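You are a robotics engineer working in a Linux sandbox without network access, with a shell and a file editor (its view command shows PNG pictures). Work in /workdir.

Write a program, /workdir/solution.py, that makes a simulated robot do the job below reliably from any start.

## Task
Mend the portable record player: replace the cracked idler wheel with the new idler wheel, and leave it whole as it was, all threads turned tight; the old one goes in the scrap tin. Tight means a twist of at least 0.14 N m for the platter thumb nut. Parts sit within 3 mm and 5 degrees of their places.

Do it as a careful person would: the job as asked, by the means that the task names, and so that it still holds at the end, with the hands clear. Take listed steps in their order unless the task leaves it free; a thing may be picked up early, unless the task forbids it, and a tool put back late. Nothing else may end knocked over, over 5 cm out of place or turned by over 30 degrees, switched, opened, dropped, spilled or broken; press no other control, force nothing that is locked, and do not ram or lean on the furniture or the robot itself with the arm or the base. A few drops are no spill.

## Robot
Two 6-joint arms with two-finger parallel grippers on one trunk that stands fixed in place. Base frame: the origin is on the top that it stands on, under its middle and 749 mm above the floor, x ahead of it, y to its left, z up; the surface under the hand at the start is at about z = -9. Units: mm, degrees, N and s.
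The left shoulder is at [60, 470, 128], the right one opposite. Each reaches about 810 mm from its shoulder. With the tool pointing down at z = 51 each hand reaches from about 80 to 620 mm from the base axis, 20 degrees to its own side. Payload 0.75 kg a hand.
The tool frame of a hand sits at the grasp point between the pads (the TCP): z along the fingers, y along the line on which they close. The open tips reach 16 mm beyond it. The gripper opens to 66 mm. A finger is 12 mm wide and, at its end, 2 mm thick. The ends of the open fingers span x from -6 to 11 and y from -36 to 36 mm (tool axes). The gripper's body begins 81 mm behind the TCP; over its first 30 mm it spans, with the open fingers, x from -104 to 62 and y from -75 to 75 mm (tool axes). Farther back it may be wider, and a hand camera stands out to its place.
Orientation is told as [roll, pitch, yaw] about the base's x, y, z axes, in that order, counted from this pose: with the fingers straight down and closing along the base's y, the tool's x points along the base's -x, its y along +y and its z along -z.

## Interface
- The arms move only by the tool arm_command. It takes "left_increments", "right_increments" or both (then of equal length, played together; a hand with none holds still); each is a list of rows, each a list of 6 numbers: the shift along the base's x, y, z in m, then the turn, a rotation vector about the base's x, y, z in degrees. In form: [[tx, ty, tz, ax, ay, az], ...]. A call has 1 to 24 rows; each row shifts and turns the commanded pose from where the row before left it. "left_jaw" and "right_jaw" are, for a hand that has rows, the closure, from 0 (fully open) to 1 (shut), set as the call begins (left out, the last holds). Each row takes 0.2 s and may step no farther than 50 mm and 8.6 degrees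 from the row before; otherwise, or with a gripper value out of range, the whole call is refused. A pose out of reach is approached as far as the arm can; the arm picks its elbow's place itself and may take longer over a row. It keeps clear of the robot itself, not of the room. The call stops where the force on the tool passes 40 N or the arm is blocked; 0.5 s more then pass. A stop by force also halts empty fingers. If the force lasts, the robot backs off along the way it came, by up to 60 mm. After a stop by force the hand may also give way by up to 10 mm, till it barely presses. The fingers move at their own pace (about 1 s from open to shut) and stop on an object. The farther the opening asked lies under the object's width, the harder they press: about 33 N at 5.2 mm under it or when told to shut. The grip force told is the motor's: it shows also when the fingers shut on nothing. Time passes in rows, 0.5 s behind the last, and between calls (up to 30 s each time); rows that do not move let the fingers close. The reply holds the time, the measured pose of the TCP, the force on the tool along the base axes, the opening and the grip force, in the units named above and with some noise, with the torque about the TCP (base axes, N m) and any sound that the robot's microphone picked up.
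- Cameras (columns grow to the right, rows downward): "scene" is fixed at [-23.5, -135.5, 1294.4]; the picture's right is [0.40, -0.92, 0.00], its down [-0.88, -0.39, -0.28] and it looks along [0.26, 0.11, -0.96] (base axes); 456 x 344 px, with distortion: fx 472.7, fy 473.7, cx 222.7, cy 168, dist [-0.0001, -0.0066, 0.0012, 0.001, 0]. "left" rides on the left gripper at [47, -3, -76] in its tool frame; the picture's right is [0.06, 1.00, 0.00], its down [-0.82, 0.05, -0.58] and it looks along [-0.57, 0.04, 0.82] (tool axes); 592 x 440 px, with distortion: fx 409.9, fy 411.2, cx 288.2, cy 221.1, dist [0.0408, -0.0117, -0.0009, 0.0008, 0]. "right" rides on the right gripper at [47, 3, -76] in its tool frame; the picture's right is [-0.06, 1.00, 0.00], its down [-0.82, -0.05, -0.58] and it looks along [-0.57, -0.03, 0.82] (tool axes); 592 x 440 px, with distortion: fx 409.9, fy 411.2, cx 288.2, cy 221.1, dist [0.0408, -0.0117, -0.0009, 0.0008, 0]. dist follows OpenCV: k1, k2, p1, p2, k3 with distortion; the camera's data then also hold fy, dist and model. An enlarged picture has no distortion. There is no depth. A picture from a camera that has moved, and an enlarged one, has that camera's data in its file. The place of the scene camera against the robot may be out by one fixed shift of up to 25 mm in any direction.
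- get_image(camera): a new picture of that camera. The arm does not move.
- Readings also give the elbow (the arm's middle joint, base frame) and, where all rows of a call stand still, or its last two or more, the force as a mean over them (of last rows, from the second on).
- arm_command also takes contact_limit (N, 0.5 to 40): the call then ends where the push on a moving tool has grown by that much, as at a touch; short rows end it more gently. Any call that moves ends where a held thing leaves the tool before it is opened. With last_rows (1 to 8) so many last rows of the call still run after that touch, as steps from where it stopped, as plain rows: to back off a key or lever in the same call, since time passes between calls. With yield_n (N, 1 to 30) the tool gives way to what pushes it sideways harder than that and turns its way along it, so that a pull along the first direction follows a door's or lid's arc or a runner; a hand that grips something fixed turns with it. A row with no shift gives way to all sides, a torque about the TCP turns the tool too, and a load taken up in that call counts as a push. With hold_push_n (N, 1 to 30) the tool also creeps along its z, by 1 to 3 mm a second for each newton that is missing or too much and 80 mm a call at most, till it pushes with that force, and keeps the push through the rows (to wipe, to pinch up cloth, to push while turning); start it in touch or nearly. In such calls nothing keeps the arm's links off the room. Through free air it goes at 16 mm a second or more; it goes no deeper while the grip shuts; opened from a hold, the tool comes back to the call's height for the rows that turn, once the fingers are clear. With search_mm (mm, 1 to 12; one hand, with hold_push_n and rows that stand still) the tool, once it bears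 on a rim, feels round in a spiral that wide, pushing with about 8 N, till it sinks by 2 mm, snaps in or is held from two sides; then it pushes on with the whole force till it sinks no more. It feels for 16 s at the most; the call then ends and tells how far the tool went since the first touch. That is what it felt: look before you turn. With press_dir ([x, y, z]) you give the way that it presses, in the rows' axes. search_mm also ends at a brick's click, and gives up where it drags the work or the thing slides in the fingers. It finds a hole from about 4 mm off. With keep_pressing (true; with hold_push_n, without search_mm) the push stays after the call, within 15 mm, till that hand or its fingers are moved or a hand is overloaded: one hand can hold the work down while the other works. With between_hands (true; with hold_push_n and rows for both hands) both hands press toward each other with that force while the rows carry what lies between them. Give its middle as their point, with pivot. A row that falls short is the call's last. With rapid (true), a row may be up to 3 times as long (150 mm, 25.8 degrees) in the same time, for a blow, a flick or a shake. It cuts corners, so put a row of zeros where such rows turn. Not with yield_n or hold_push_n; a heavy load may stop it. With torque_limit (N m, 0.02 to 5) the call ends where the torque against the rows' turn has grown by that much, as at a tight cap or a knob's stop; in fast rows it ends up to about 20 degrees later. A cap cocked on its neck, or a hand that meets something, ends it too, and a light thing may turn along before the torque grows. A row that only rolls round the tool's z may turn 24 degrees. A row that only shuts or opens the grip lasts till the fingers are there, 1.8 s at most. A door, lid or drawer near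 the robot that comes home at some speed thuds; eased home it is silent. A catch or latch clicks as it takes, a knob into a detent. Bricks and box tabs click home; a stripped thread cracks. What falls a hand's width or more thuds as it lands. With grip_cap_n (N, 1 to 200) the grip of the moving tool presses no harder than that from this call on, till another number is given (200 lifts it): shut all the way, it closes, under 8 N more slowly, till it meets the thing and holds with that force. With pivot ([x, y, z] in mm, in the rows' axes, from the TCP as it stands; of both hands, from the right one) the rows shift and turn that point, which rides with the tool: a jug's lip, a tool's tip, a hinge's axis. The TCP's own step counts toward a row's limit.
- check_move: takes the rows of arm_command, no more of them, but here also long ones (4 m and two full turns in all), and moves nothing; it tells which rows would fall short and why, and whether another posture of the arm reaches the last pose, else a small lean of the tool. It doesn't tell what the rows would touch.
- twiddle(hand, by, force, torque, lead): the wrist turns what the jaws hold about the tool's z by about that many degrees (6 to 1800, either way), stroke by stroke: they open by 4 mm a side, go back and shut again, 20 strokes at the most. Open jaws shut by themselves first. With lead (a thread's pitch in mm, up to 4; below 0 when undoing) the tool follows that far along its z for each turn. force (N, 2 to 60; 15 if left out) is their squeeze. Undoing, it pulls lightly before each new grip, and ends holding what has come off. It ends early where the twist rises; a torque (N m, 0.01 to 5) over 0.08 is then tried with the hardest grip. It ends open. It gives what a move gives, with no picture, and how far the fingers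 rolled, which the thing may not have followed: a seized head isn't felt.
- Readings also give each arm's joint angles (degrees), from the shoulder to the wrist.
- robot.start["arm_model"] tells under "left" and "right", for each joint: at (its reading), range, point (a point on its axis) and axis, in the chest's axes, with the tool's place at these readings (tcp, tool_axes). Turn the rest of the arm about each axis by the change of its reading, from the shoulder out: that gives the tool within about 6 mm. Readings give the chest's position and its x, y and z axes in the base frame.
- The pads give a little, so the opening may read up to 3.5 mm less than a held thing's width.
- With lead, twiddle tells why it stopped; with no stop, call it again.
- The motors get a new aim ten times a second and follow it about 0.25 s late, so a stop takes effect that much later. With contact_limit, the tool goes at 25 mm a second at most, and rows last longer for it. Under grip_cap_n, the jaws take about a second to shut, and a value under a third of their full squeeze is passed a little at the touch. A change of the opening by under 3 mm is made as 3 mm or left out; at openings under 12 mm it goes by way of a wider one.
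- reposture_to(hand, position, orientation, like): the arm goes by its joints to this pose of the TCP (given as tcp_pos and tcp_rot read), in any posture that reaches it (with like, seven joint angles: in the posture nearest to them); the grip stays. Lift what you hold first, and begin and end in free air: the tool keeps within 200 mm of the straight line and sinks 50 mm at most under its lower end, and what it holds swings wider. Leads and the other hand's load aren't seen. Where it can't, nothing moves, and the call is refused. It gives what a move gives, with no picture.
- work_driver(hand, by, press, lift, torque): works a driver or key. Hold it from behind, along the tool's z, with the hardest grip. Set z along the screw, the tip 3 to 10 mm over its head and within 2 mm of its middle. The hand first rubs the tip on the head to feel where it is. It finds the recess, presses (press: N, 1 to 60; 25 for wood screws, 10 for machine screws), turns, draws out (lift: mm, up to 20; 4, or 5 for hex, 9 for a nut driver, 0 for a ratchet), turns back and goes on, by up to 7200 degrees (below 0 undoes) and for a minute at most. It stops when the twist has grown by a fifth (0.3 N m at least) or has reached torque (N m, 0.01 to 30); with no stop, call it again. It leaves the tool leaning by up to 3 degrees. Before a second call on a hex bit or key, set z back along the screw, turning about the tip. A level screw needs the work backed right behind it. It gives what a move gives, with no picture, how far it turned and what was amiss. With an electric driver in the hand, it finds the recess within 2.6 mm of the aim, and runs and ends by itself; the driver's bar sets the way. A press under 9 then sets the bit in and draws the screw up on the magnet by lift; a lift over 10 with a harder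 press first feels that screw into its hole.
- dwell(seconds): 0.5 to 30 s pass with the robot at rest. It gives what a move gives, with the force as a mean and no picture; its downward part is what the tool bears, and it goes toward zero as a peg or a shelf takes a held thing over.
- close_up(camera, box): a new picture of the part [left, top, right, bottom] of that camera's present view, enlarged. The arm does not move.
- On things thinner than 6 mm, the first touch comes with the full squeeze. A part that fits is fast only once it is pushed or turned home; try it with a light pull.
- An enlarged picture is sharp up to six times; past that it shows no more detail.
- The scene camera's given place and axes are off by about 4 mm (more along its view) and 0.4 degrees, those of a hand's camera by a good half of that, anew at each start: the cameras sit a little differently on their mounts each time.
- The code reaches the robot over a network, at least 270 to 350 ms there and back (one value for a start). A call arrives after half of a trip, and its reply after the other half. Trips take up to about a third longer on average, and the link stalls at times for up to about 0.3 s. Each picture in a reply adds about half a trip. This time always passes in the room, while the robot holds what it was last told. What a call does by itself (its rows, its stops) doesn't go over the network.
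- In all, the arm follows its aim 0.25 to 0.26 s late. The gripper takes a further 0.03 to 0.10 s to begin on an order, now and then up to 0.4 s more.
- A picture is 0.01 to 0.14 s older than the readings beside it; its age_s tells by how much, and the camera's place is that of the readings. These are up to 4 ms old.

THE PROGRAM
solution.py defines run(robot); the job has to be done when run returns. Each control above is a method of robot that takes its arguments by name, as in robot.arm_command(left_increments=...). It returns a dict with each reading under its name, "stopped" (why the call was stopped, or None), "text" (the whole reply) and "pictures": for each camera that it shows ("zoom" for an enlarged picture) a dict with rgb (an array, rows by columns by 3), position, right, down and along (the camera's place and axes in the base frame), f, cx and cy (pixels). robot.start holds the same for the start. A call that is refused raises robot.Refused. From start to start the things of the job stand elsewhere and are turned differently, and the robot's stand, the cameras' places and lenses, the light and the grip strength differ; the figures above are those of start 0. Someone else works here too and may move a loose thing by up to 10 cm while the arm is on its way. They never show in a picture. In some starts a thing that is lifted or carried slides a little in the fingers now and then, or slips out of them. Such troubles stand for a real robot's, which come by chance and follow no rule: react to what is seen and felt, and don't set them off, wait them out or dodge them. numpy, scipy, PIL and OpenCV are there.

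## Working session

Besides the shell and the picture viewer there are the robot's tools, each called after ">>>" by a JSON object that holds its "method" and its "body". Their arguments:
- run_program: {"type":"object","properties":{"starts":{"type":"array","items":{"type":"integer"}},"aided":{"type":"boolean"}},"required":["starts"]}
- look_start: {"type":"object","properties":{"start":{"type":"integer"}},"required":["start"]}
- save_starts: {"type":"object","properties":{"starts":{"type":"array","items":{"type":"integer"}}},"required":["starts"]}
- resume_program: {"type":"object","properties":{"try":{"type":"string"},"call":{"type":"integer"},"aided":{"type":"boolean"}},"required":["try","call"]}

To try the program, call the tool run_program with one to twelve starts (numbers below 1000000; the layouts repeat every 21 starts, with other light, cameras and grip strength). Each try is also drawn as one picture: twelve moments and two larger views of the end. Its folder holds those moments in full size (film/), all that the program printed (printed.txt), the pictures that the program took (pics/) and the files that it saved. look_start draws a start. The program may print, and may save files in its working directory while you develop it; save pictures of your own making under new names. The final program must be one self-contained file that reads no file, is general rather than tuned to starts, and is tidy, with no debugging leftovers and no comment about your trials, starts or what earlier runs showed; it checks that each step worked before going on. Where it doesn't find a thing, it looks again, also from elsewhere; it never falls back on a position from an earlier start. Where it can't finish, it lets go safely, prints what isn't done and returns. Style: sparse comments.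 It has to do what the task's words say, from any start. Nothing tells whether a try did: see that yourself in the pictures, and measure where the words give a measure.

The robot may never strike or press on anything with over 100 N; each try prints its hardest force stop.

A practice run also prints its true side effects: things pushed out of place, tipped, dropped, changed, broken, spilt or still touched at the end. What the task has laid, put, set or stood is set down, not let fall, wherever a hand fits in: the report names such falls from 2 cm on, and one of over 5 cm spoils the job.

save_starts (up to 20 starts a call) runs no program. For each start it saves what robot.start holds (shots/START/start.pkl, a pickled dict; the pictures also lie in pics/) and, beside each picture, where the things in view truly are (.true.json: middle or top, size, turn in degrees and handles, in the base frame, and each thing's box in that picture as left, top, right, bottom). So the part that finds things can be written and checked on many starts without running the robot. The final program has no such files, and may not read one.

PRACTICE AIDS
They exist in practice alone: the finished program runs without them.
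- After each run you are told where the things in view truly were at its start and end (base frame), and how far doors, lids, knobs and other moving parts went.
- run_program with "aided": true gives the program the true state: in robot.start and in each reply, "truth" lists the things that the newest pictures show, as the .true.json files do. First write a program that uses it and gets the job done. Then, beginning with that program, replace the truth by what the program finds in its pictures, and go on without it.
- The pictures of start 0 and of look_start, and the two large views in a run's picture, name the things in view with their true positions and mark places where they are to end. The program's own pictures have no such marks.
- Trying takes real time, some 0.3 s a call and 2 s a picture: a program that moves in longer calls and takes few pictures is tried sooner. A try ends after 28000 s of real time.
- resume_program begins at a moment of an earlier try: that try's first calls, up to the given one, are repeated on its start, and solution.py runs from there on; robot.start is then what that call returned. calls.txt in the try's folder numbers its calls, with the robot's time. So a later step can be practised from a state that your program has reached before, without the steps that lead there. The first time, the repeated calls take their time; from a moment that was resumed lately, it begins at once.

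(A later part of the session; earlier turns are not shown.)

```bash
cd /workdir; cat src/30_arm.py src/40_scene.py
```

```text
# ---------------------------------------------------------------- arms

JOINTS = [0, 1, 3, 4, 5, 6]
REACH = 598.0
UPPER_ARM = 306.0


def finger(side, opening, lengths, margin=0.0):
    """Corners of a finger in the tool frame, at the given distances from its tip."""
    return np.array([[x, side * (opening / 2 + y), TIP - length] for length in lengths
                     for x in (-1.4 - 0.166 * length - margin, 8.4 + 0.25 * length + margin)
                     for y in (-margin / 2, 1.2 + 0.29 * length + margin)])


def hand(opening):
    """Points on the fingers, the gripper's body and the camera, in the tool frame."""
    return np.vstack([finger(side, opening, [0, 5, 12, 22, 35, 50, 70, 95]) for side in (-1, 1)]
                     + [grid(np.linspace(-104, 62, 9), np.linspace(-75, 75, 9), [-81]),
                        grid([35, 55, 75], [-25, 0, 25], [-62])])


class Fingertips:
    """The outline of the fingertips as the hand's camera sees it."""

    def __init__(self, opening):
        rows = []
        for side in (-1, 1):
            corners = finger(side, opening, np.arange(22)).reshape(-1, 4, 3)
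            far, near, end = corners[2:, 0], corners[2:, 3], np.linspace(corners[0, 0], corners[0, 2], 10)[1:-1]
            for line, outward in ((far, [0, -side, 0]), (near, [1, 0, 0]), (end, [0, -side, 0])):
                rows.append(edge_rows(line, outward, unit(line[1] - line[0]), GREY, 1))
        self.rows = np.vstack(rows)

    def edges(self, _eye):
        return self.rows


class Arm:
    """One arm. Its joints are soft, so each is commanded ahead by its friction band."""

    def __init__(self, robot, side):
        self.robot, self.side, self.reply = robot, side, robot.start
        model = robot.start["arm_model"][side]
        chest = np.round(robot.start["chest position"])
        self.zero = np.radians(model["at"])[JOINTS]
        self.points = np.array(model["point"])[JOINTS] + chest
        self.axes = unit(np.array(model["axis"])[JOINTS])
        self.tool = pose(model["tcp"] + chest, Rotation.from_matrix(np.transpose(model["tool_axes"])).as_matrix())
        self.shoulder = self.points[1]
        self.wrist = apply(inverse(self.tool), self.points[4])
        self.home = pose(self.shoulder * [1, 0.9, 1] + [315, 0, 70], DOWN)
        self.given_mount = inverse(self.tool) @ View(robot.start["pictures"][side]).T
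        self.mount, self.offset = self.given_mount, np.zeros(6)
        self.q, self.load = self.zero, 0.0
        self.anchor()

    def reading(self, name):
        return self.reply[f"{self.side}_{name}"]

    @property
    def pose(self):
        return self.forward(self.q + self.offset)[0]

    @property
    def tcp(self):
        return self.pose[:3, 3]

    def bearing(self, point):
        return np.degrees(np.arctan2(*(point[:2] - self.shoulder[:2])[::-1]))

    def stretch(self, T):
        return np.linalg.norm(apply(T, self.wrist) - self.shoulder)

    def cramped(self, T):
        """Tells whether the elbow would swing back behind the shoulder, where there is no room."""
        return np.linalg.norm(apply(T, self.wrist) - self.shoulder - UP * UPPER_ARM) < 0.93 * UPPER_ARM

    def within_reach(self, T, pivot, reach=REACH):
        """The pose, leant about the pivot as far as is needed to reach it."""
        R = turn(unit(np.cross(UP, self.shoulder - pivot)) * np.radians(0.5))
        lean = pose(pivot - R @ pivot, R)
        for _ in range(90):
            if self.stretch(T) > reach:
                T = lean @ T
            elif self.cramped(T):
                T = inverse(lean) @ T
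        return T

    def forward(self, q):
        T, axes, points = np.eye(4), [], []
        for axis, point, angle in zip(self.axes, self.points, q - self.zero):
            axes.append(T[:3, :3] @ axis)
            points.append(apply(T, point))
            R = turn(axis * angle)
            T = T @ pose(point - R @ point, R)
        T = T @ self.tool
        return T, np.hstack([np.cross(axes, T[:3, 3] - np.array(points)), np.array(axes) * 300]).T

    def solve(self, goal, q):
        for _ in range(60):
            T, J = self.forward(q)
            error = np.r_[goal[:3, 3] - T[:3, 3], turn_of(goal[:3, :3] @ T[:3, :3].T) * 300]
            if np.abs(error).max() < 0.002:
                break
            step = np.linalg.solve(J.T @ J + 4 * np.eye(6), J.T @ error)
            q = q + step * min(1.0, 0.4 / np.abs(step).max())
        return q

    def joints_for(self, goal, near=None):
        """Joint readings that put the tool at the goal."""
        if self.stretch(goal) > REACH + 4:
            raise Trouble(f"the {self.side} hand cannot reach there")
        if near is None:
            bearing = np.radians(self.bearing(apply(goal, self.wrist)))
            roll = (np.arctan2(-goal[0, 1], goal[1, 1]) - bearing + np.pi) % (2 * np.pi) - np.pi
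            near = np.array([bearing * self.axes[0, 2], 0.4, 1.1, 0, 1.5, roll * self.axes[5, 2]])
        return self.solve(goal, near + self.offset) - self.offset

    def way_to(self, goal, step):
        """Joint readings along the straight line to the goal."""
        start, end = self.pose, self.joints_for(goal)
        count = int(max(np.linalg.norm(goal[:3, 3] - start[:3, 3]) / step, np.abs(end - self.q)[3:].sum() / 0.2))
        for _ in range(8):
            count += 1 + count // 4
            parts = np.linspace(0, 1, count + 1)
            turns = [self.forward(self.q + self.offset + part * (end - self.q))[0][:3, :3] for part in parts]
            if max(np.linalg.norm(turn_of(A @ B.T)) for A, B in zip(turns, turns[1:])) < 0.11:
                break
        way = [self.q]
        for part, R in zip(parts[1:], turns[1:]):
            way.append(self.joints_for(pose(start[:3, 3] + part * (goal - start)[:3, 3], R), way[-1]))
        return way[1:]

    def band(self, q):
        """How far a command must lie below or above each joint before it moves."""
        sag = 0.65 + apart(self.forward(q)[0][:3, 3], self.shoulder) * 0.0037 * (1 + self.load)
        return np.radians([[-0.17, -sag, -0.65, -0.2, -0.3, -0.25], [0.17, -0.25, 0.15, 0.2, 0.3, 0.25]])

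    def note(self, reply):
        self.reply = reply
        R = Rotation.from_euler("xyz", self.reading("tcp_rot"), degrees=True).as_matrix() @ DOWN
        self.q = self.solve(pose(self.reading("tcp_pos"), R), np.radians(self.reading("joint angles"))[JOINTS])

    def anchor(self):
        """Makes the commanded pose known, as it is not at first or after a stop."""
        self.command = self.q + self.band(self.q).mean(0)
        T = self.forward(self.command)[0]
        angles = Rotation.from_matrix(T[:3, :3] @ DOWN).as_euler("xyz", degrees=True)
        try:
            self.note(self.robot.reposture_to(
                hand=self.side, position=T[:3, 3].tolist(), orientation=angles.tolist(),
                like=np.insert(np.degrees(self.command), 2, 0).tolist()))
        except self.robot.Refused:
            self.command = self.q

    def send(self, commands, **options):
        """Plays joint commands as rows."""
        poses = [self.forward(q)[0] for q in [self.command, *commands]]
        rows = [np.r_[(B - A)[:3, 3] / 1000, np.degrees(turn_of(B[:3, :3] @ A[:3, :3].T))].tolist()
                for A, B in zip(poses, poses[1:])]
        for first in range(0, len(rows), 24):
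            options[f"{self.side}_increments"] = rows[first:first + 24]
            try:
                self.note(self.robot.arm_command(**options))
                why = self.reply["stopped"] or "out of reach" in self.reply["text"] and "out of reach"
            except self.robot.Refused as refusal:
                why = refusal
            if why:
                self.anchor()
                raise Stopped(f"the {self.side} hand was stopped: {why}")
        self.command = commands[-1]

    def jaws(self, width, force=200):
        self.send([self.command] * 4, **{f"{self.side}_jaw": 1 - width / OPEN, "grip_cap_n": force})
        return self.reading("opening")

    def move(self, goal, step=35.0, tolerance=20.0):
        commands, last, lead = [], self.q, self.command - self.q
        for q in self.way_to(self.within_reach(goal, goal[:3, 3]), step):
            low, high = self.band(q)
            moving = np.abs(q - last) > np.radians(0.04)
            wanted = np.where(moving, np.where(q > last, high, low), lead)
            if np.abs(wanted - lead).sum() > np.radians(1.8):
                commands.append(last + lead + 0.85 * (wanted - lead))
            last, lead = np.where(moving, q, last), wanted
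            commands.append(last + lead)
        self.send(commands)
        if np.linalg.norm(self.tcp - goal[:3, 3]) > tolerance:
            raise Trouble(f"the {self.side} hand was held back")

    def rise(self, height):
        self.move(shifted(self.pose, UP * height), step=8.0, tolerance=8 + height / 10)

    def creep(self, point):
        """One small step toward a point."""
        shift = (point - self.tcp) * [0.7, 0.7, 1.0]
        J = self.forward(self.q + self.offset)[1]
        change = np.linalg.solve(J.T @ J + 25 * np.eye(6), J.T @ np.r_[shift, 0, 0, 0])
        self.send(np.linspace(self.command, self.command + change, int(np.linalg.norm(shift) / 4) + 2)[1:])

    def settle(self, point, tolerance):
        for _ in range(7):
            over = self.tcp[2] - point[2]
            if apart(self.tcp, point) < tolerance and over < 1.5 or over < -1.5:
                break
            self.creep(np.r_[point[:2], min(point[2], self.tcp[2])])

    def lower(self, point, step=2.0):
        """Goes down to the point or till the tool bears on something; gives the height left."""
        free = np.clip(self.reading("ft_force")[2], 4.5, 8.0)
        for _ in range(40):
            left = self.tcp[2] - point[2]
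            if left < 0.7:
                break
            self.creep(point + UP * max(left - step, -0.3))
            if self.tcp[2] - point[2] > left - step / 2 and self.reading("ft_force")[2] > free + 4:
                break
        return self.tcp[2] - point[2]

    def relax(self):
        self.send([self.q + self.band(self.q).mean(0)])

    @property
    def roll(self):
        """The wrist's commanded roll in degrees, counted anticlockwise from above."""
        return np.degrees(self.command[5]) * np.sign(self.axes[5, 2])

    def rolled(self, angle):
        return np.r_[self.command[:5], np.radians(angle) * np.sign(self.axes[5, 2])]

    def roll_to(self, angle, step=20.0, **options):
        count = int(abs(angle - self.roll) / step) + 1
        self.send(np.linspace(self.command, self.rolled(angle), count + 1)[1:], **options)

    def twist(self, angle):
        """Rolls to the angle and gives the torque that resists a clockwise turn there."""
        self.send([self.rolled(angle)] * 5)
        return self.reading("ft_torque")[2]

    def tug(self):
        """Pulls up with a few newtons. Far out, friction alone can trip the force limit."""
        for _ in range(3):
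            command = self.q + self.band(self.q).mean(0)
            command[1:3] = (self.q + self.band(self.q)[0])[1:3]
            command[1] -= np.radians(0.0022 * apart(self.tcp, self.shoulder))
            with contextlib.suppress(Stopped):
                return self.send([(self.command + command) / 2, command, command])

    def look(self):
        view = View(self.robot.get_image(camera=self.side)["pictures"][self.side])
        self.q = self.solve(view.T @ inverse(self.given_mount), self.q)
        view.T = self.pose @ self.mount
        for side in (-1, 1):
            view.hide(apply(self.pose, finger(side, self.reading("opening"), [-1.0, 62], 1.2)))
        return view


def calibrate(sightings, tips, centre):
    """Fits joint offsets and camera mounts so that all sightings of the level platter agree."""
    arms = list(sightings)

    def mount(arm, p):
        return arm.given_mount @ pose(p[6:9], turn(np.radians(p[9:])))

    def residual(x):
        rows = [x[:3] / 40]
        for arm, p in zip(arms, x[3:].reshape(-1, 12)):
            for q, seen in sightings[arm]:
                T = arm.forward(q + np.radians(p[:6]))[0] @ mount(arm, p) @ seen
                rows += [(T[:3, 3] - centre - x[:3]) / 0.3, np.degrees(T[:2, 2]) / 0.07]
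            if arm in tips:
                rows.append((apply(mount(arm, p), tips[arm]) - [0, 0, TIP]) / 0.3)
            rows.append(p / [1.2, 0.5, 0.5, 2.5, 2.5, 2, 1.5, 1.5, 2.5, 0.2, 0.2, 0.2])
        return np.concatenate(rows)

    x = least_squares(residual, np.zeros(3 + 12 * len(arms)), max_nfev=8).x
    for arm, p in zip(arms, x[3:].reshape(-1, 12)):
        arm.offset, arm.mount = np.radians(p[:6]), mount(arm, p)
    return centre + x[:3]


# ---------------------------------------------------------------- the things

# Heights above the board, and places in the player's frame, whose origin is under the spindle.
TIN_FLOOR, TIN_RIM, DECK, SEAT, NUT_SEAT, THREAD_START, SPINDLE_TOP = 4, 22, 65, 68, 99, 105, 108
CASE = np.array([[-105, -123], [175, 107]])
TONEARM = np.array([[112, -105], [160, 108]])
TIN = np.array([[-55, -42.5], [55, 42.5]])
POST = np.array([-29.9, -46.25, SEAT])
CAPSTAN = np.array([-45.0, -26.6, DECK])

TABLE = np.array([[70, -600], [540, 600]])

PLATTER_SHAPE = Turned([(inner + wider, 16.5, GREY, sign) for inner in (27, 41, 55, 67)
                        for wider, sign in ((0, -1), (9, 1))], solids=[(19, 16, 30)])
NUT_SHAPE = Turned([], [(12.75, 1.0, 13.1, GOLD, -1)])
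WHEEL_SHAPE = Turned([(13.26, 7.8, YELLOW, -1)], [(19.92, 0.5, 7.6, BLUE, 1)])
COLLAR_SHAPE = Turned([], [(8.65, 0.3, 13.7, GOLD, -1)], [(4, 14, 43)])
CAPSTAN_SHAPE = Turned([], [(3.85, 0.3, 11.3, GOLD, -1)])


class Part:
    """A loose part. The fingers close on it from gape to width, with their tips pinch above its foot."""

    def __init__(self, name, shape, radius, height, width, gape, pinch, ahead=3.0, load=0.0):
        self.name, self.shape, self.radius, self.height = name, shape, radius, height
        self.width, self.gape, self.pinch, self.ahead, self.load = width, gape, pinch, ahead, load
        self.T = None

    @property
    def place(self):
        return self.T[:3, 3]

    def middle(self, T):
        return apply(T, UP * self.height / 2)

    def outline(self):
        foot = [ring(self.radius * share, count=24) for share in (0.2, 0.4, 0.6, 0.8, 1.0)]
        return np.vstack([*foot, ring(self.radius, self.height, 24)])

    def grasp(self, T, R):
        """The pose in which a tool with the axes R pinches the part at T."""
        tips = apply(T, UP * (self.pinch + 6 * abs(R[:, 0] @ T[:3, 2]))) - UP * 4 * (1 - T[2, 2] ** 2)
        return pose(tips - R @ [self.ahead, 0, TIP], R)


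def within(box, points, margin=0.0):
    return np.all((points[..., :2] > box[0] - margin) & (points[..., :2] < box[1] + margin), -1)


def near(points, place, radius):
    return np.linalg.norm(points[..., :2] - place[:2], axis=-1) < radius


def facing(view, T):
    """How squarely the picture shows the foot of a part at T."""
    return unit(T[:3, 3] - view.T[:3, 3]) @ T[:3, 2] * view.sees(T[:3, 3])


def mounted_platter(view, *guesses):
    """The pose of the platter on the player as an uncalibrated camera sees it, or None."""
    scans = (scan(view, PLATTER_SHAPE, grid(range(120, 560, 3), range(-500, 500, 3), [SEAT + z]), 2)
             for z in (5, -12, 22))
    for place in itertools.chain(guesses, itertools.chain.from_iterable(scans)):
        T, share = fit(view, PLATTER_SHAPE, pose(place), 6.0, 25.0, 6.0)
        if share > 0.55:
            return T
    return None


class Scene:
    """Where the things were last seen."""

    def __init__(self):
        self.player = self.tin = None
        self.platter = Part("platter", PLATTER_SHAPE, 80, 16.5, 37.0, 53.0, 19.0, load=0.3)
        self.nut = Part("thumb nut", NUT_SHAPE, 13, 14, 24.5, 34.0, 4.0, ahead=0.0)
        self.old = Part("cracked wheel", WHEEL_SHAPE, 20, 8, 38.6, 53.0, 0.5)
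        self.new = Part("new wheel", WHEEL_SHAPE, 20, 8, 38.6, 53.0, 0.5)
        self.parts = [self.platter, self.nut, self.old, self.new]

    @property
    def level(self):
        return self.player[2, 3]

    def on_spindle(self, height):
        return apply(self.player, UP * height)

    def ground(self, points, part=None):
        """The points, brought to the height of the surface that the part would lie on."""
        z = self.level + DECK * within(CASE, apply(inverse(self.player), points))
        if self.tin is not None:
            z = z + TIN_FLOOR * within(TIN, apply(inverse(self.tin), points))
        if part is not self.platter:
            face = apply(self.platter.T, UP * self.platter.height)
            aside, axis = points[..., :2] - face[:2], self.platter.T[:3, 2]
            above = -aside @ axis[:2] / axis[2]
            covered = np.sum(aside ** 2, -1) + above ** 2 < self.platter.radius ** 2
            z = np.where(covered, np.maximum(z, face[2] + above), z)
        return np.concatenate([points[..., :2], np.asarray(z)[..., None]], -1)

    def heights(self, points, part=None):
        """The top of whatever stands at the points, other than the part."""
        P = apply(inverse(self.player), points)
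        tops = [(near(P, UP, 9), SPINDLE_TOP), (near(P, CAPSTAN, 5), SEAT + 10), (near(P, POST, 6), SEAT + 10),
                (within(TONEARM, P), 98)]
        if self.tin is not None:
            P = apply(inverse(self.tin), points)
            tops.append((within(TIN, P, 2) & ~within(TIN, P, -5), TIN_RIM))
        for other in self.parts:
            if other is not part and other.T is not None:
                top = other.place[2] - self.level + max(other.height, other.pinch + 11)
                tops.append((near(points, other.place, other.width / 2 + 1), top))
        z = self.ground(points, part)[..., 2]
        for inside, top in tops:
            z = np.where(inside, np.maximum(z, self.level + top), z)
        return z

    def clearance(self, points, margin, part=None):
        """How high the lowest of the points is over the things within the margin round it."""
        spread = points[:, None] + np.vstack([ring(margin, count=8), ring(margin / 2, count=4), [0, 0, 0]])
        return np.min(spread[..., 2] - self.heights(spread, part))

    def follow(self, part, view):
        """Tells whether the part still lies where it was, and notes its exact pose."""
        guess, height, slant, least, reach = part.T, 8.0, 2.0, 0.52, 8.0
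        if tilt(part.T) < 8:
            guess, slant = pose(part.place), 0.3
        if part is self.nut:
            below = self.ground(part.place) - part.place
            guess, height, least, reach = shifted(guess, below * (abs(below[2]) < 4)), slant, 0.58, 5.0
        T, share = fit(view, part.shape, guess, 5.0, height, slant)
        if share < least or apart(T[:3, 3], part.place) > reach:
            return False
        part.T = T
        return True

    def guesses(self, part, view):
        """Rough poses of the part: lying flat anywhere, leaning on something or tumbled."""
        places = self.ground(grid(*(range(low, high, 3) for low, high in TABLE.T), [0]), part)
        places = places[np.linalg.norm(places - view.T[:3, 3], axis=1) < 480]
        yield from map(pose, scan(view, part.shape, places))
        grey = view.layers[..., GREY]
        brass = view.layers[..., GOLD] > 0.5 * grey + 5
        if part is self.platter:
            grooves = cv2.blur(grey, (3, 3)) < 0.95 * cv2.blur(grey, (31, 31))
            yield from slanted_poses(view, part.shape, grooves, (36, 41, 50, 55, 64), part.height)[:3]
        elif part is self.nut:
            places[:, 2] = np.minimum(self.heights(places, part), places[:, 2] + 16) + 11
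            axes = unit(np.vstack([UP, ring(1, 1.4, 6), ring(1, 0.3, 9)]))
            for place, axis in itertools.product(patches(view, brass, places, 4.0, 4), axes):
                yield pose(place - axis * part.height / 2, tipping(axis))
        else:
            yield from slanted_poses(view, part.shape, brass, [13.3], part.height)[:3]

    def may_lie(self, part, T):
        """Tells whether the part would rest on something there, in no other part's place."""
        middle = part.middle(T)
        others = [other.middle(other.T) for other in self.parts if other is not part and other.T is not None]
        return (within(TABLE, middle) and middle[2] > self.ground(middle, part)[2] - 4
                and self.clearance(apply(T, part.outline()), 3.0, part) < 10
                and np.linalg.norm(others - middle, axis=1).min() > 8)

    def right_colours(self, part, view, T):
        """Checks for brass, and tells the wheels apart: the cracked tyre is brown."""
        def colour(points):
            seen = view.sees(points)
            return np.median(view.read(view.rgb, points[seen] if seen.any() else points), 0)

        brass, tyre = (colour(apply(T, ring(radius, 7.5))) for radius in (9, 17))
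        if part in (self.old, self.new) and (tyre[0] - tyre[2] / 2 > 46) != (part is self.old):
            return False
        return part is self.platter or brass[2] < 0.5 * brass[0]

    def by_bore(self, views, T):
        """The nut's pose, turned over if its bore shows that it lies the other way round."""
        if apart(self.nut.middle(T), self.on_spindle(0)) < 3:
            return pose(self.nut.middle(T) - UP * self.nut.height / 2)
        turned = T @ pose(UP * self.nut.height, DOWN)
        view, U = max(itertools.product(views, (T, turned)), key=lambda pair: facing(*pair))
        bore, face = (view.read(view.rgb, apply(U, ring(radius)))[:, 0] for radius in (2.5, 6.0))
        bored = np.mean(np.abs(bore - face) / (bore + face + 10)) > 0.07
        return T if bored == (U is T) else turned

    def spot(self, part, views, guess=None):
        """The pose of the part that fits the pictures best, however it lies, or None."""
        most, best = 0.58, None
        for view in views:
            for T in itertools.chain([] if guess is None else [guess], self.guesses(part, view)):
                T, share = fit(view, part.shape, T, 5.0, 10.0, 20.0)
                if share > 0.5 and self.may_lie(part, T) and self.right_colours(part, view, T):
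                    shares = [share if other is view else fit(other, part.shape, T, 2.0, 2.0, 2.0)[1] for other in views]
                    score = np.average(sorted(shares), weights=np.arange(len(views)) + 0.5)
                    if score > most:
                        most, best = score, T
        return self.by_bore(views, best) if part is self.nut and best is not None else best

    def spot_tin(self, view):
        """Notes the blue tin's pose if it shows, and gives the share of it that does."""
        xs, ys = np.arange(30, 600, 3), np.arange(-600, 600, 3)
        points = grid(xs, ys, [self.level + TIN_RIM / 2]).reshape(len(ys), len(xs), 3)
        evidence = np.float32(view.blue(points) * view.sees(points))
        patch = grid(range(-90, 91, 3), range(-90, 91, 3), [0]).reshape(61, 61, 3)
        best = 0.0, None
        for yaw in np.radians(np.arange(0, 180, 4)):
            R = turn(UP * yaw)
            depth = np.min(TIN[1] - np.abs(patch @ R)[..., :2], -1)
            kernel = np.float32(np.clip(depth / 8, -1, 1) * (depth > -16))
            score = cv2.filter2D(np.maximum(evidence, 0), -1, kernel, borderType=cv2.BORDER_CONSTANT)
            score += cv2.filter2D(np.minimum(evidence, 0), -1, np.maximum(kernel, 0), borderType=cv2.BORDER_CONSTANT)
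            share = score.max() / np.maximum(kernel, 0).sum()
            if share > best[0]:
                best = share, pose(points.reshape(-1, 3)[np.argmax(score)] - UP * TIN_RIM / 2, R)
        if best[0] > 0.25:
            self.tin = best[1]
        return best[0]

    def tin_is_there(self, view):
        return view.blue_share(apply(self.tin, grid(range(-45, 46, 3), range(-33, 34, 3), [TIN_FLOOR]))) > 0.85

    def lies_in_tin(self, part, view):
        low = part.place[2] < self.level + TIN_RIM - part.height
        return low and view.blue_share(apply(part.T, ring(part.radius + 6, part.height / 2))) > 0.7

    def spot_case(self, views, centre):
        """Finds the player's heading by the red rim round its deck."""
        corners = np.array([[CASE[i, 0], CASE[j, 1], DECK] for i, j in ((0, 0), (1, 0), (1, 1), (0, 1), (0, 0))])
        rim = np.vstack([np.linspace(a, b, 30) for a, b in zip(corners, corners[1:])])
        inward = np.repeat(np.cross(UP, unit(np.diff(corners, axis=0))), 30, 0)
        strips = rim + np.array([-3, -1.5, 0, 1.5, 3, 4.5, 9, 12])[:, None, None] * inward
        poses = [pose(centre - UP * SEAT, turn(UP * yaw)) for yaw in np.radians(np.arange(0, 360, 0.5))]
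        points = np.array([apply(T, strips) for T in poses])
        score = 0.0
        for view in views:
            red, green, _ = np.moveaxis(view.read(view.rgb, points), -1, 0)
            redness = np.clip((red - green) / (red + 10) - 0.25, 0, 0.2) * view.sees(points)
            score = score + (redness[:, :6].max(1) - redness[:, 6:].max(1)).sum(1)
        self.player = poses[np.argmax(gaussian_filter1d(score, 2, mode="wrap"))]

    def spot_works(self, view):
        """Places the open player exactly, by the spindle's collar and the capstan."""
        collar, share = fit(view, COLLAR_SHAPE, pose(self.on_spindle(DECK)), 25.0, 0.5)
        moved = shifted(self.player, (collar[:3, 3] - self.player[:3, 3]) * [1, 1, 0])
        capstan, other = fit(view, CAPSTAN_SHAPE, pose(apply(moved, CAPSTAN)), 8.0, 0.3)
        if min(share, other) < 0.55:
            return False
        x, y, _ = (capstan - collar)[:3, 3]
        self.player = pose(moved[:3, 3], turn(UP * (np.arctan2(y, x) - np.arctan2(CAPSTAN[1], CAPSTAN[0]))))
        return True
```

```bash
cd /workdir; cat src/50_hands.py
```

```text
# ---------------------------------------------------------------- looking

class Looker:
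    """Moves the hand cameras about to find the things."""

    def __init__(self, robot):
        self.robot = robot
        self.arms = [Arm(robot, side) for side in ("left", "right")]
        self.scene = Scene()
        self.held = self.hold = None

    def nearest(self, point):
        return min(self.arms, key=lambda arm: apart(arm.shoulder, point))

    def use(self, arm):
        """Sends the other arm home."""
        for other in self.arms:
            if other is not arm and np.linalg.norm(other.tcp - other.home[:3, 3]) > 30:
                self.arm = other
                self.travel(other.home)
        if self.arm is not arm:
            self.arm = arm
            arm.anchor()

    def room(self, T):
        """How high the hand and what it holds would be over the things at this pose."""
        if self.scene.player is None:
            return np.inf
        points = apply(T, hand(self.arm.reading("opening")))
        if self.held:
            points = np.vstack([points, apply(T @ self.hold, self.held.outline())])
        return min(self.scene.clearance(points, 12.0, self.held), points[:, 2].min() - self.scene.level - 12)

    def travel(self, goal):
        """Goes to the goal, over whatever stands in the way."""
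        arm = self.arm
        goal = arm.within_reach(goal, goal[:3, 3])
        cruise = -np.inf
        for q in arm.way_to(goal, 15.0):
            T = arm.forward(q + arm.offset)[0]
            room = self.room(T)
            if room < 9:
                cruise = max(cruise, T[2, 3] + 13 - room)
        for T in (arm.pose, goal):
            if T[2, 3] < cruise - 2:
                arm.move(shifted(T, UP * (cruise - T[2, 3])))
        arm.move(goal)

    def look(self):
        view = self.arm.look()
        if self.held:
            radius = self.held.radius + 3
            view.hide(apply(self.arm.pose @ self.hold, np.vstack([ring(radius), ring(radius, self.held.height)])))
        return view

    def look_at(self, point, distance, swing=0.0, lean=0.0, sight=24.0):
        """Takes a picture with the point that far beyond the TCP, sight degrees off the tool's axis."""
        arm = self.arm
        if not self.held and arm.reading("opening") < OPEN - 3:
            arm.jaws(OPEN)
        R = aim(arm.bearing(point) + swing, lean)
        eye = arm.mount[:3, 3]
        target = np.array([eye[0] - (distance - eye[2]) * np.tan(np.radians(sight)), 0, distance])
        goal = arm.within_reach(pose(point - R @ target, R), point, REACH - 20)
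        self.travel(shifted(goal, UP * max(0, 15 - self.room(goal))))
        return self.look()

    def overviews(self, around):
        """Pictures from high up, first of the given place and then of the whole table."""
        places = sorted(grid([230, 400], range(-400, 401, 160), [0]), key=lambda place: apart(place, around))
        for place, swing in [(around, 0), (around, 60), *zip(places, itertools.cycle((-20, 20)))]:
            self.use(self.nearest(place))
            yield self.look_at(self.scene.ground(np.array(place, float)), 190, swing, sight=30.0)

    def locate(self, part, arm=None):
        """Finds the part and gives a picture of it from close by."""
        def close_look(place, swing=0.0, sight=24.0):
            self.use(arm if arm and apart(arm.shoulder, place) < 660 else self.nearest(place))
            return self.look_at(place, 55 + part.radius, swing, sight=sight)

        scene = self.scene
        views = [] if part.T is None else [close_look(part.place)]
        if views and scene.follow(part, views[0]):
            return views[0]
        for view in itertools.chain(views, self.overviews(part.place if views else self.beside_player())):
            T = scene.spot(part, [view], part.T)
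            if T is not None:
                views = [close_look(part.middle(T), swing, 34.0) for swing in (70, -70, 0)]
                T = scene.spot(part, views, T)
            if T is not None:
                part.T = T
                scene.follow(part, views[-1])
                return views[-1]
        raise Trouble(f"the {part.name} was not found")

    def beside_player(self):
        return apply(self.scene.player, [CASE[1, 0] + 140, 0, 0])

    def locate_tin(self):
        scene = self.scene
        for view in self.overviews(self.beside_player() if scene.tin is None else scene.tin[:3, 3]):
            share = scene.spot_tin(view)
            if 0.25 < share < 0.85:
                self.use(self.nearest(scene.tin[:3, 3]))
                share = scene.spot_tin(self.look_at(scene.tin[:3, 3], 170))
            if share > 0.45:
                return
        raise Trouble("the scrap tin was not found")

    def locate_works(self, arm):
        """Places the open player as this arm sees it, and gives the picture."""
        self.use(arm)
        for distance, swing in ((70, 0), (90, 40), (90, -40), (160, 0)):
            middle = apply(self.scene.player, CAPSTAN * [0.5, 0.5, 1] + UP * 10)
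            view = self.look_at(middle, distance, swing, sight=27.0)
            if self.scene.spot_works(view):
                return view
        raise Trouble("the spindle was not found")

    def find_platter(self):
        """Finds the platter roughly, before the arms are calibrated."""
        def views():
            for arm in self.arms:
                yield arm.look()
            for x, y in ((350, 50), (350, -150), (350, 250), (250, 0), (450, 0), (350, -350)):
                self.use(self.nearest([x, y]))
                yield self.look_at(np.array([x, y, SEAT]), 170)

        for view in views():
            T = mounted_platter(view)
            if T is not None:
                return T[:3, 3]
        raise Trouble("the record player was not found")

    def survey(self):
        """Calibrates both arms on the platter and places the player."""
        centre = self.find_platter()
        sightings, tips, views = {}, {}, []
        for arm in sorted(self.arms, key=lambda arm: -apart(arm.shoulder, centre)):
            self.use(arm)
            sightings[arm], taken = [], []
            far = apart(arm.shoulder, centre) > 600
            for distance, swing, lean in ((165, 0, 0), (110, 70, 8), (120, 0, 22), (110, -70, 8), (75, 0, 0)):
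                view = self.look_at(centre + UP * 16, distance if taken else 165, swing / (1 + far), lean, 28.0)
                T = mounted_platter(view, centre)
                if T is not None:
                    sightings[arm].append((arm.q, inverse(view.T) @ T))
                    taken.append(view)
                    views.append((arm, arm.q, view))
                    centre = calibrate(sightings, tips, centre)
            if len(taken) < 4:
                raise Trouble("the platter was lost from sight")
            view = copy.deepcopy(view)
            view.layers, view.T = np.max([each.layers for each in taken], 0), arm.mount
            view.free[:] = 1
            T, share = fit(view, Fingertips(arm.reading("opening")), pose(), 3.0, 4.0)
            if share > 0.6:
                tips[arm] = apply(inverse(arm.mount) @ T, [0, 0, TIP])
        centre = calibrate(sightings, tips, centre)
        for arm, q, view in views:
            view.T = arm.forward(q + arm.offset)[0] @ arm.mount
        self.scene.platter.T = pose(centre)
        self.scene.spot_case([view for _, _, view in views], centre)
        self.scene.nut.T = pose(self.scene.on_spindle(NUT_SEAT))


# ---------------------------------------------------------------- handling

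MOST_LEAN = 35
ASKEW = 12.0


class Handler(Looker):
    """Takes and sets down parts with whichever arm suits."""

    def __init__(self, robot):
        super().__init__(robot)
        self.bench = None

    def stance(self, arm, part, T, lean):
        """The cost and the tool axes of the best way to hold the part at T with this lean."""
        best = np.inf, None
        for swing in sorted(range(-90, 91, 15), key=abs):
            R = aim(arm.bearing(T[:3, 3]) + swing, lean)
            grasp = part.grasp(T, R)
            _, across, along = T[:3, 2] @ R
            stretch = arm.stretch(shifted(grasp, UP * (part.pinch + 30)))
            cost = (0.05 * abs(swing) + 0.5 * np.degrees(np.arccos(np.clip(-along, -1, 1)))
                    + 200 * max(0, abs(across) - 0.1) + 0.4 * max(0, stretch - REACH + 35))
            if max(stretch, arm.stretch(grasp)) > REACH - 2 or arm.cramped(grasp):
                cost += 1000
            elif cost < best[0]:
                cost += 3 * max(0, 20 - np.degrees(arm.joints_for(grasp)[4]))
                points = apply(grasp, hand(part.gape))
                for margin, penalty in ((2, 300), (5, 30), (9, 8), (13, 3)):
                    cost += penalty * (self.scene.clearance(points, margin, part) < -4)
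            best = min(best, (cost, R), key=lambda option: option[0])
        return best

    def plan(self, part, place):
        """The cost, the arm and the lean of the best way to carry the part to the place."""
        return min(((self.stance(arm, part, part.T, lean)[0] + self.stance(arm, part, pose(place), lean)[0], arm, lean)
                    for arm in self.arms for lean in range(0, MOST_LEAN + 1, 5)), key=lambda option: option[0])

    def deck_spot(self, part, arms):
        """A free place on the deck, clear of the platter, that the arms reach well."""
        scene = self.scene
        low, high = CASE + np.array([[1], [-1]]) * (part.radius + 18)
        spots = apply(scene.player, grid(np.arange(low[0], high[0], 5), np.arange(low[1], high[1], 5), [DECK]))
        spots = spots[~near(spots, scene.on_spindle(0), scene.platter.radius + part.radius + 10)]
        for spot in sorted(spots, key=lambda spot: max(apart(arm.shoulder, spot) for arm in arms)):
            if scene.clearance(spot + part.outline(), 16.0, part) > -1:
                return spot
        raise Trouble(f"there is no room for the {part.name}")

    def find_bench(self):
        """Picks a bare place for the platter beside the player."""
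        scene, platter = self.scene, self.scene.platter
        edge = CASE[0, 0] - platter.radius - 18
        spots = apply(scene.player, grid(edge - np.arange(0, 60, 10), np.arange(-120, 121, 10), [0]))
        self.use(self.nearest(spots.mean(0)))
        views = [self.look_at(spots.mean(0), 210, swing, sight=30.0) for swing in (-30, 30)]
        points = spots[:, None] + platter.outline() * 1.2
        seen = sum(view.sees(points) * 1 for view in views)
        bare = sum(view.sees(points) * view.beige(points) * 1 for view in views)
        taken = np.where(seen, 1 - bare / np.maximum(seen, 1), 0.2).mean(1)
        if taken.min() > 0.35:
            raise Trouble("there is no room for the platter")
        self.bench = spots[np.argmin(taken + np.linalg.norm(spots - platter.place, axis=1) / 400)]

    def reach_for(self, part, R):
        """Puts the open fingers round the part."""
        arm = self.arm
        hover = shifted(part.grasp(part.T, R), UP * 30)
        self.travel(hover)
        arm.jaws(part.gape)
        if not self.scene.follow(part, self.look()):
            raise Trouble(f"the {part.name} is no longer where it was")
        point = part.grasp(part.T, R)[:3, 3]
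        arm.settle(point + UP * 20, 1.5)
        if arm.lower(point + UP * 3, 4.5) > 3.5:
            raise Trouble(f"the fingers met something above the {part.name}")
        if arm.lower(point) > 0.7:
            arm.relax()
        else:
            arm.settle(point, 0.5 if part is self.scene.nut else 1.0)

    def grip(self, part, force=200):
        if all(abs(self.arm.jaws(0, force) - part.width) > 2.8 for _ in range(2)):
            raise Trouble(f"the fingers missed the {part.name}")

    def see_hold(self, height, slant):
        """Measures how the held part sits in the fingers."""
        arm, part = self.arm, self.held
        view = arm.look()
        for angle in np.radians([0, 8, -8, 16, -16, 26, -26]):
            swung = pose(UP * TIP, turn([0, angle, 0])) @ pose(-UP * TIP)
            T, share = fit(view, part.shape, arm.pose @ swung @ self.hold, 5.0, *((8.0, 6.0) if angle else (height, slant)))
            if share > 0.5:
                self.hold = inverse(arm.pose) @ T
                return
        raise Askew(f"the {part.name} does not sit well in the fingers")

    def pick(self, part, arm, lean):
        self.use(arm)
        self.reach_for(part, self.stance(arm, part, part.T, lean)[1])
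        self.grip(part)
        self.held, self.hold = part, inverse(arm.pose) @ part.T
        self.see_hold(0.2, 0.5)
        arm.load = part.load
        arm.rise(16 + 1.6 * part.pinch)

    def foot(self, R):
        """The way from a tool with the axes R to where the held part would rest."""
        T = pose(R=R) @ self.hold
        if tilt(T) < ASKEW:
            return T[:3, 3]
        return np.r_[self.held.middle(T)[:2], apply(T, self.held.outline())[:, 2].min()]

    def carrying(self, place, R):
        """The tool's pose, near the axes R, that holds the part at the place, level if it can."""
        if tilt(pose(R=R) @ self.hold) < ASKEW:
            R = tipping(R @ self.hold[:3, 2]).T @ R
        return pose(place - self.foot(R), R)

    def hover(self, place, R=None):
        """Brings the held part over the place and checks how it is held."""
        if R is None:
            lean = np.clip(np.degrees(np.arctan2(-self.hold[0, 2], -self.hold[2, 2])), -MOST_LEAN, MOST_LEAN)
            R = self.stance(self.arm, self.held, pose(self.scene.ground(place, self.held)), lean)[1]
        self.travel(self.carrying(place + UP * 15, R))
        self.see_hold(3.0, 4.0)
        self.arm.move(self.carrying(place + UP * 8, R), step=8.0)

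    def sink(self, place, entry=0.0, slack=3.0):
        """Lowers the held part from entry above the place till it bears; gives its height over the place."""
        arm = self.arm
        point = place - self.foot(arm.pose[:3, :3])
        if arm.tcp[2] < point[2] + entry + 3:
            arm.rise(point[2] + entry + 7 - arm.tcp[2])
        if entry:
            arm.settle(point + UP * (entry + 3), 0.4)
        left = arm.lower(point - UP * (slack + 0.7)) - slack - 0.7
        arm.relax()
        if left < -slack:
            raise Trouble(f"nothing bore the {self.held.name}")
        return left

    def release(self):
        arm, part = self.arm, self.held
        part.T, self.held, arm.load = arm.pose @ self.hold, None, 0.0
        arm.jaws(part.gape)
        arm.rise(30)

    def set_down(self, place):
        self.hover(place)
        if self.sink(place, slack=13.0) > 6:
            raise Trouble(f"something lies under the {self.held.name}")
        self.release()

    def set_aside(self):
        """Sets the held part down out of the way, however it sits in the fingers."""
        place = self.bench if self.held is self.scene.platter else self.deck_spot(self.held, [self.arm])
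        with contextlib.suppress(Askew):
            self.hover(place)
        self.sink(place, slack=13.0)
        self.release()

    def slip_on(self, place, entry):
        """Slips the held part over a pin, feeling round for it if need be."""
        above = place + UP * max(entry, self.scene.heights(place, self.held) - place[2])
        for offset in spiral(2.0):
            self.hover(above + offset)
            left = self.sink(place + offset, entry, 4.0)
            if left < 3:
                return self.release()
            self.arm.rise(entry + 7 - left)
        raise Trouble(f"the {self.held.name} did not go on")

    def find_upright(self, part, arm=None):
        """Finds the part. If it has tumbled, sets it aside as nearly upright as the hand can, till it stands."""
        for _ in range(6):
            self.locate(part, arm)
            if tilt(part.T) < ASKEW:
                return
            ways = itertools.product(self.arms, range(-MOST_LEAN, MOST_LEAN + 1, 7))
            self.pick(part, *min(ways, key=lambda way: self.stance(way[0], part, part.T, way[1])[0]))
            self.set_aside()
        raise Trouble(f"the {part.name} does not stand upright")

    def prepare(self, part, place):
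        """Finds the part and gives an arm and a lean that carry it to the place.

        Where no arm reaches both well, one first sets it on the deck for the other.
        """
        self.find_upright(part, self.plan(part, place)[1])
        cost, arm, lean = self.plan(part, place)
        if cost > 45 and part is not self.scene.platter and self.nearest(part.place) is not self.nearest(place):
            spot = self.deck_spot(part, self.arms)
            if apart(spot, part.place) > 20:
                self.pick(part, *self.plan(part, spot)[1:])
                self.set_down(spot)
                cost, arm, lean = self.plan(part, place)
        if cost > 1000:
            raise Trouble(f"the {part.name} is out of reach")
        return arm, lean

    def recover(self):
        """Gets the hand free and empty after a step has failed."""
        arm, part = self.arm, self.held
        arm.relax()
        if part and arm.jaws(0) > part.width / 2:
            height = arm.tcp[2]
            for _ in range(2):
                with contextlib.suppress(Trouble):
                    arm.rise(12)
                if arm.tcp[2] > height + 5:
                    return self.set_aside()
            arm.relax()
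            return self.release()
        if part:
            part.T = pose(self.scene.ground(arm.tcp, part))
        self.held, arm.load = None, 0.0
        if arm.reading("grip_force") > 3:
            arm.jaws(min(arm.reading("opening") + 12, OPEN))
        arm.rise(30)


def spiral(radius, count=9):
    return [turn(UP * 2.4 * k) @ [radius * k / (count - 1), 0, 0] for k in range(count)]
```

```bash
cd /workdir; cat src/60_job.py src/90_run.py
```

```text
# ---------------------------------------------------------------- the job

STROKE = 150.0
TIGHT = 0.14


class Repair(Handler):
    """The steps of the job. Each starts from what it sees, so it can be tried again."""

    def find_spares(self):
        self.locate(self.scene.new)
        self.locate_tin()

    def loosen_grip(self):
        """Opens the fingers just off the nut, so that they cannot sink past the platter's hub."""
        self.arm.relax()
        self.arm.jaws(self.scene.nut.gape)

    def regrip_nut(self, angle, force=200):
        """Takes the nut on the spindle anew, with the wrist rolled to the angle."""
        arm, nut = self.arm, self.scene.nut
        if abs(arm.reading("opening") - nut.gape) > 3:
            self.loosen_grip()
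        arm.roll_to(angle)
        point = np.r_[nut.place[:2], self.scene.level + NUT_SEAT + 5.5 + TIP]
        for _ in range(3):
            if apart(arm.tcp, point) > 1.6 or abs(arm.tcp[2] - point[2]) > 2.5:
                arm.move(pose(point + UP * 10, tipping(-arm.pose[:3, 2]).T @ arm.pose[:3, :3]), step=8.0)
                arm.lower(point + UP * 0.5, 3.0)
        self.grip(nut, force)

    def turn_nut(self, angle):
        """Turns the gripped nut till the wrist is at the angle, and tells whether it then lifts off."""
        arm, height = self.arm, self.arm.tcp[2]
        arm.roll_to(angle, 15.0)
        for gain in (2.5, 4.5, 7.0):
            if arm.tcp[2] < height + 7:
                arm.tug()
            if arm.tcp[2] < height + gain:
                return False
        return True

    def stroke(self, angle):
        """Gives the nut a stroke that ends at the angle, and takes it along if it comes off."""
        self.regrip_nut(-angle)
        reach = self.arm.tcp[2] - self.scene.level - THREAD_START
        if self.turn_nut(angle):
            self.held, self.hold = self.scene.nut, pose(UP * reach, DOWN)
            self.arm.rise(12)

    def nut_is_on(self):
        nut = self.scene.nut
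        return apart(nut.place, self.scene.on_spindle(0)) < 6 and tilt(nut.T) < ASKEW

    def unscrew(self):
        nut = self.scene.nut
        self.reach_for(nut, aim(self.arm.bearing(nut.place)))
        for _ in range(16):
            self.stroke(STROKE)
            if self.held:
                return self.set_aside()
        raise Trouble("the thumb nut did not come off")

    def take_nut_off(self):
        self.find_upright(self.scene.nut)
        if self.nut_is_on():
            self.unscrew()
        self.clear_nut_away()

    def clear_nut_away(self):
        scene, nut = self.scene, self.scene.nut
        self.find_upright(nut)
        if np.any(near(np.array([scene.on_spindle(0), self.bench]), nut.place, scene.platter.radius + nut.radius + 4)):
            spot = self.deck_spot(nut, [self.nearest(nut.place)])
            self.pick(nut, *self.plan(nut, spot)[1:])
            self.set_down(spot)

    def take_platter_off(self):
        scene, platter = self.scene, self.scene.platter
        arm, lean = self.prepare(platter, self.bench)
        if platter.place[2] > scene.level + 10:
            self.pick(platter, arm, lean)
            self.set_down(self.bench)

    def find_old_wheel(self):
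        scene = self.scene
        self.locate_works(self.nearest(scene.on_spindle(0)))
        scene.old.T = pose(apply(scene.player, POST))

    def lay_in_tin(self):
        scene = self.scene
        self.hover(scene.tin[:3, 3] + UP * TIN_RIM)
        if not scene.tin_is_there(self.look()) or self.sink(scene.tin[:3, 3] + UP * TIN_FLOOR, slack=13.0) > 8:
            raise Trouble("the scrap tin is no longer where it was")
        self.release()

    def scrap_old_wheel(self):
        scene, old = self.scene, self.scene.old
        self.locate_tin()
        if apart(old.place, scene.tin[:3, 3]) < 100 and scene.lies_in_tin(old, self.locate(old)):
            return
        self.pick(old, *self.prepare(old, scene.tin[:3, 3] + UP * TIN_FLOOR))
        self.lay_in_tin()
        if not scene.lies_in_tin(old, self.locate(old)):
            raise Trouble("the cracked wheel is not in the tin")

    def new_wheel_is_on(self):
        new = self.scene.new
        return np.linalg.norm(new.place - apply(self.scene.player, POST)) < 2.2 and tilt(new.T) < 4

    def fit_new_wheel(self):
        scene, new = self.scene, self.scene.new
        arm, lean = self.prepare(new, apply(scene.player, POST))
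        self.locate_works(arm)
        if not self.new_wheel_is_on():
            self.pick(new, arm, lean)
            away = unit((POST - CAPSTAN) * [1, 1, 0])
            self.slip_on(apply(scene.player, POST + 0.4 * away), 10.0)
            self.locate(new, arm)
            self.locate_works(arm)
        if not self.new_wheel_is_on():
            raise Trouble("the new wheel does not sit on its post")

    def platter_is_on(self):
        platter = self.scene.platter
        return np.linalg.norm(platter.place - self.scene.on_spindle(SEAT)) < 2.5 and tilt(platter.T) < 3

    def put_platter_back(self):
        scene, platter = self.scene, self.scene.platter
        self.clear_nut_away()
        arm, lean = self.prepare(platter, scene.on_spindle(SEAT))
        if not self.platter_is_on():
            if apart(platter.place, scene.on_spindle(0)) > 150:
                self.locate_works(arm)
            self.pick(platter, arm, lean)
            self.slip_on(scene.on_spindle(SEAT), 29.0)
            self.locate(platter, arm)
        if not self.platter_is_on():
            raise Trouble("the platter does not sit on its spindle")

    def start_nut(self):
        """Sets the held nut on the spindle and turns it till the thread holds it."""
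        arm, scene, nut = self.arm, self.scene, self.scene.nut
        place = scene.on_spindle(THREAD_START)
        for offset in spiral(2.0):
            self.hover(scene.on_spindle(SPINDLE_TOP), aim(arm.bearing(place) + STROKE - 10))
            if self.sink(place + offset, SPINDLE_TOP - THREAD_START, 4.0) < 2.5:
                nut.T, self.held = pose(place), None
                if not self.turn_nut(-STROKE):
                    return
                self.held = nut
            arm.rise(12)
        raise Trouble("the thumb nut did not take the thread")

    def run_nut_down(self):
        """Turns the nut with a light grip till it resists."""
        for _ in range(14):
            self.regrip_nut(STROKE, 13)
            try:
                self.arm.roll_to(-STROKE, 13.0, torque_limit=0.08)
            except Stopped:
                return
        raise Trouble("the thumb nut turns without end")

    def tighten_nut(self):
        """Twists the nut well past tight, less the wrist's friction, and tells whether it held."""
        arm = self.arm
        self.loosen_grip()
        arm.roll_to(40)
        friction = np.mean([arm.twist(angle) for angle in (38, 36, 34, 32)])
        self.regrip_nut(30)
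        angle, twists = arm.roll, [0.0]
        while angle > -30:
            angle -= 1.0 if twists[-1] > TIGHT / 2 else 2.0
            twists.append(arm.twist(angle) - friction)
            if twists[-1] > 1.7 * TIGHT or min(twists[-12:]) > 1.15 * TIGHT:
                return True
        return False

    def put_nut_back(self):
        scene, nut = self.scene, self.scene.nut
        spindle = scene.on_spindle(NUT_SEAT)
        arm = self.nearest(spindle)
        self.find_upright(nut, arm)
        if self.stance(arm, nut, nut.T, 0)[0] > 200:
            spot = self.deck_spot(nut, self.arms)
            self.pick(nut, *self.plan(nut, spot)[1:])
            self.set_down(spot)
        self.locate(scene.platter, arm)
        if apart(scene.platter.place, spindle) > 1.5:
            scene.player[:2, 3] = scene.platter.place[:2]
        if self.nut_is_on():
            self.reach_for(nut, aim(arm.bearing(spindle)))
            self.stroke(-STROKE)
        else:
            self.pick(nut, arm, 0)
        if self.held:
            self.start_nut()
        for _ in range(10):
            self.run_nut_down()
            if self.tighten_nut():
                break
        else:
            raise Trouble("the thumb nut did not get tight")
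        self.loosen_grip()
        arm.rise(30)
        view = self.look_at(spindle, 60, sight=40.0)
        nut.T = pose(scene.on_spindle(NUT_SEAT))
        if not (scene.follow(scene.platter, view) and scene.follow(nut, view)) or apart(nut.place, scene.platter.place) > 2:
            raise Trouble("the thumb nut is not down on the platter")

    def attempt(self, step, tries=6):
        for failures in range(tries + 1):
            try:
                if failures:
                    self.recover()
                if failures < tries:
                    step()
                    return True
            except Trouble as trouble:
                print(f"Trouble: {trouble}.")
        return False

    def withdraw(self):
        if self.held:
            self.set_aside()
        for arm in self.arms:
            self.use(arm)

    def steps(self):
        return [(self.survey, "find the record player"),
                (self.find_bench, "find room for the platter"),
                (self.find_spares, "find the new wheel and the scrap tin"),
                (self.take_nut_off, "take the thumb nut off"),
                (self.take_platter_off, "lift the platter off"),
                (self.find_old_wheel, "find the cracked wheel"),
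                (self.scrap_old_wheel, "put the cracked wheel in the scrap tin"),
                (self.fit_new_wheel, "fit the new wheel"),
                (self.put_platter_back, "put the platter back"),
                (self.put_nut_back, "screw the thumb nut on tight")]


def run(robot):
    repair = Repair(robot)
    steps = repair.steps()
    while steps and repair.attempt(steps[0][0]):
        steps.pop(0)
    repair.attempt(repair.withdraw)
    if steps:
        print("Not done: " + "; ".join(words for _, words in steps) + ".")
    else:
        print("The idler wheel is replaced and the thumb nut is tight.")
```

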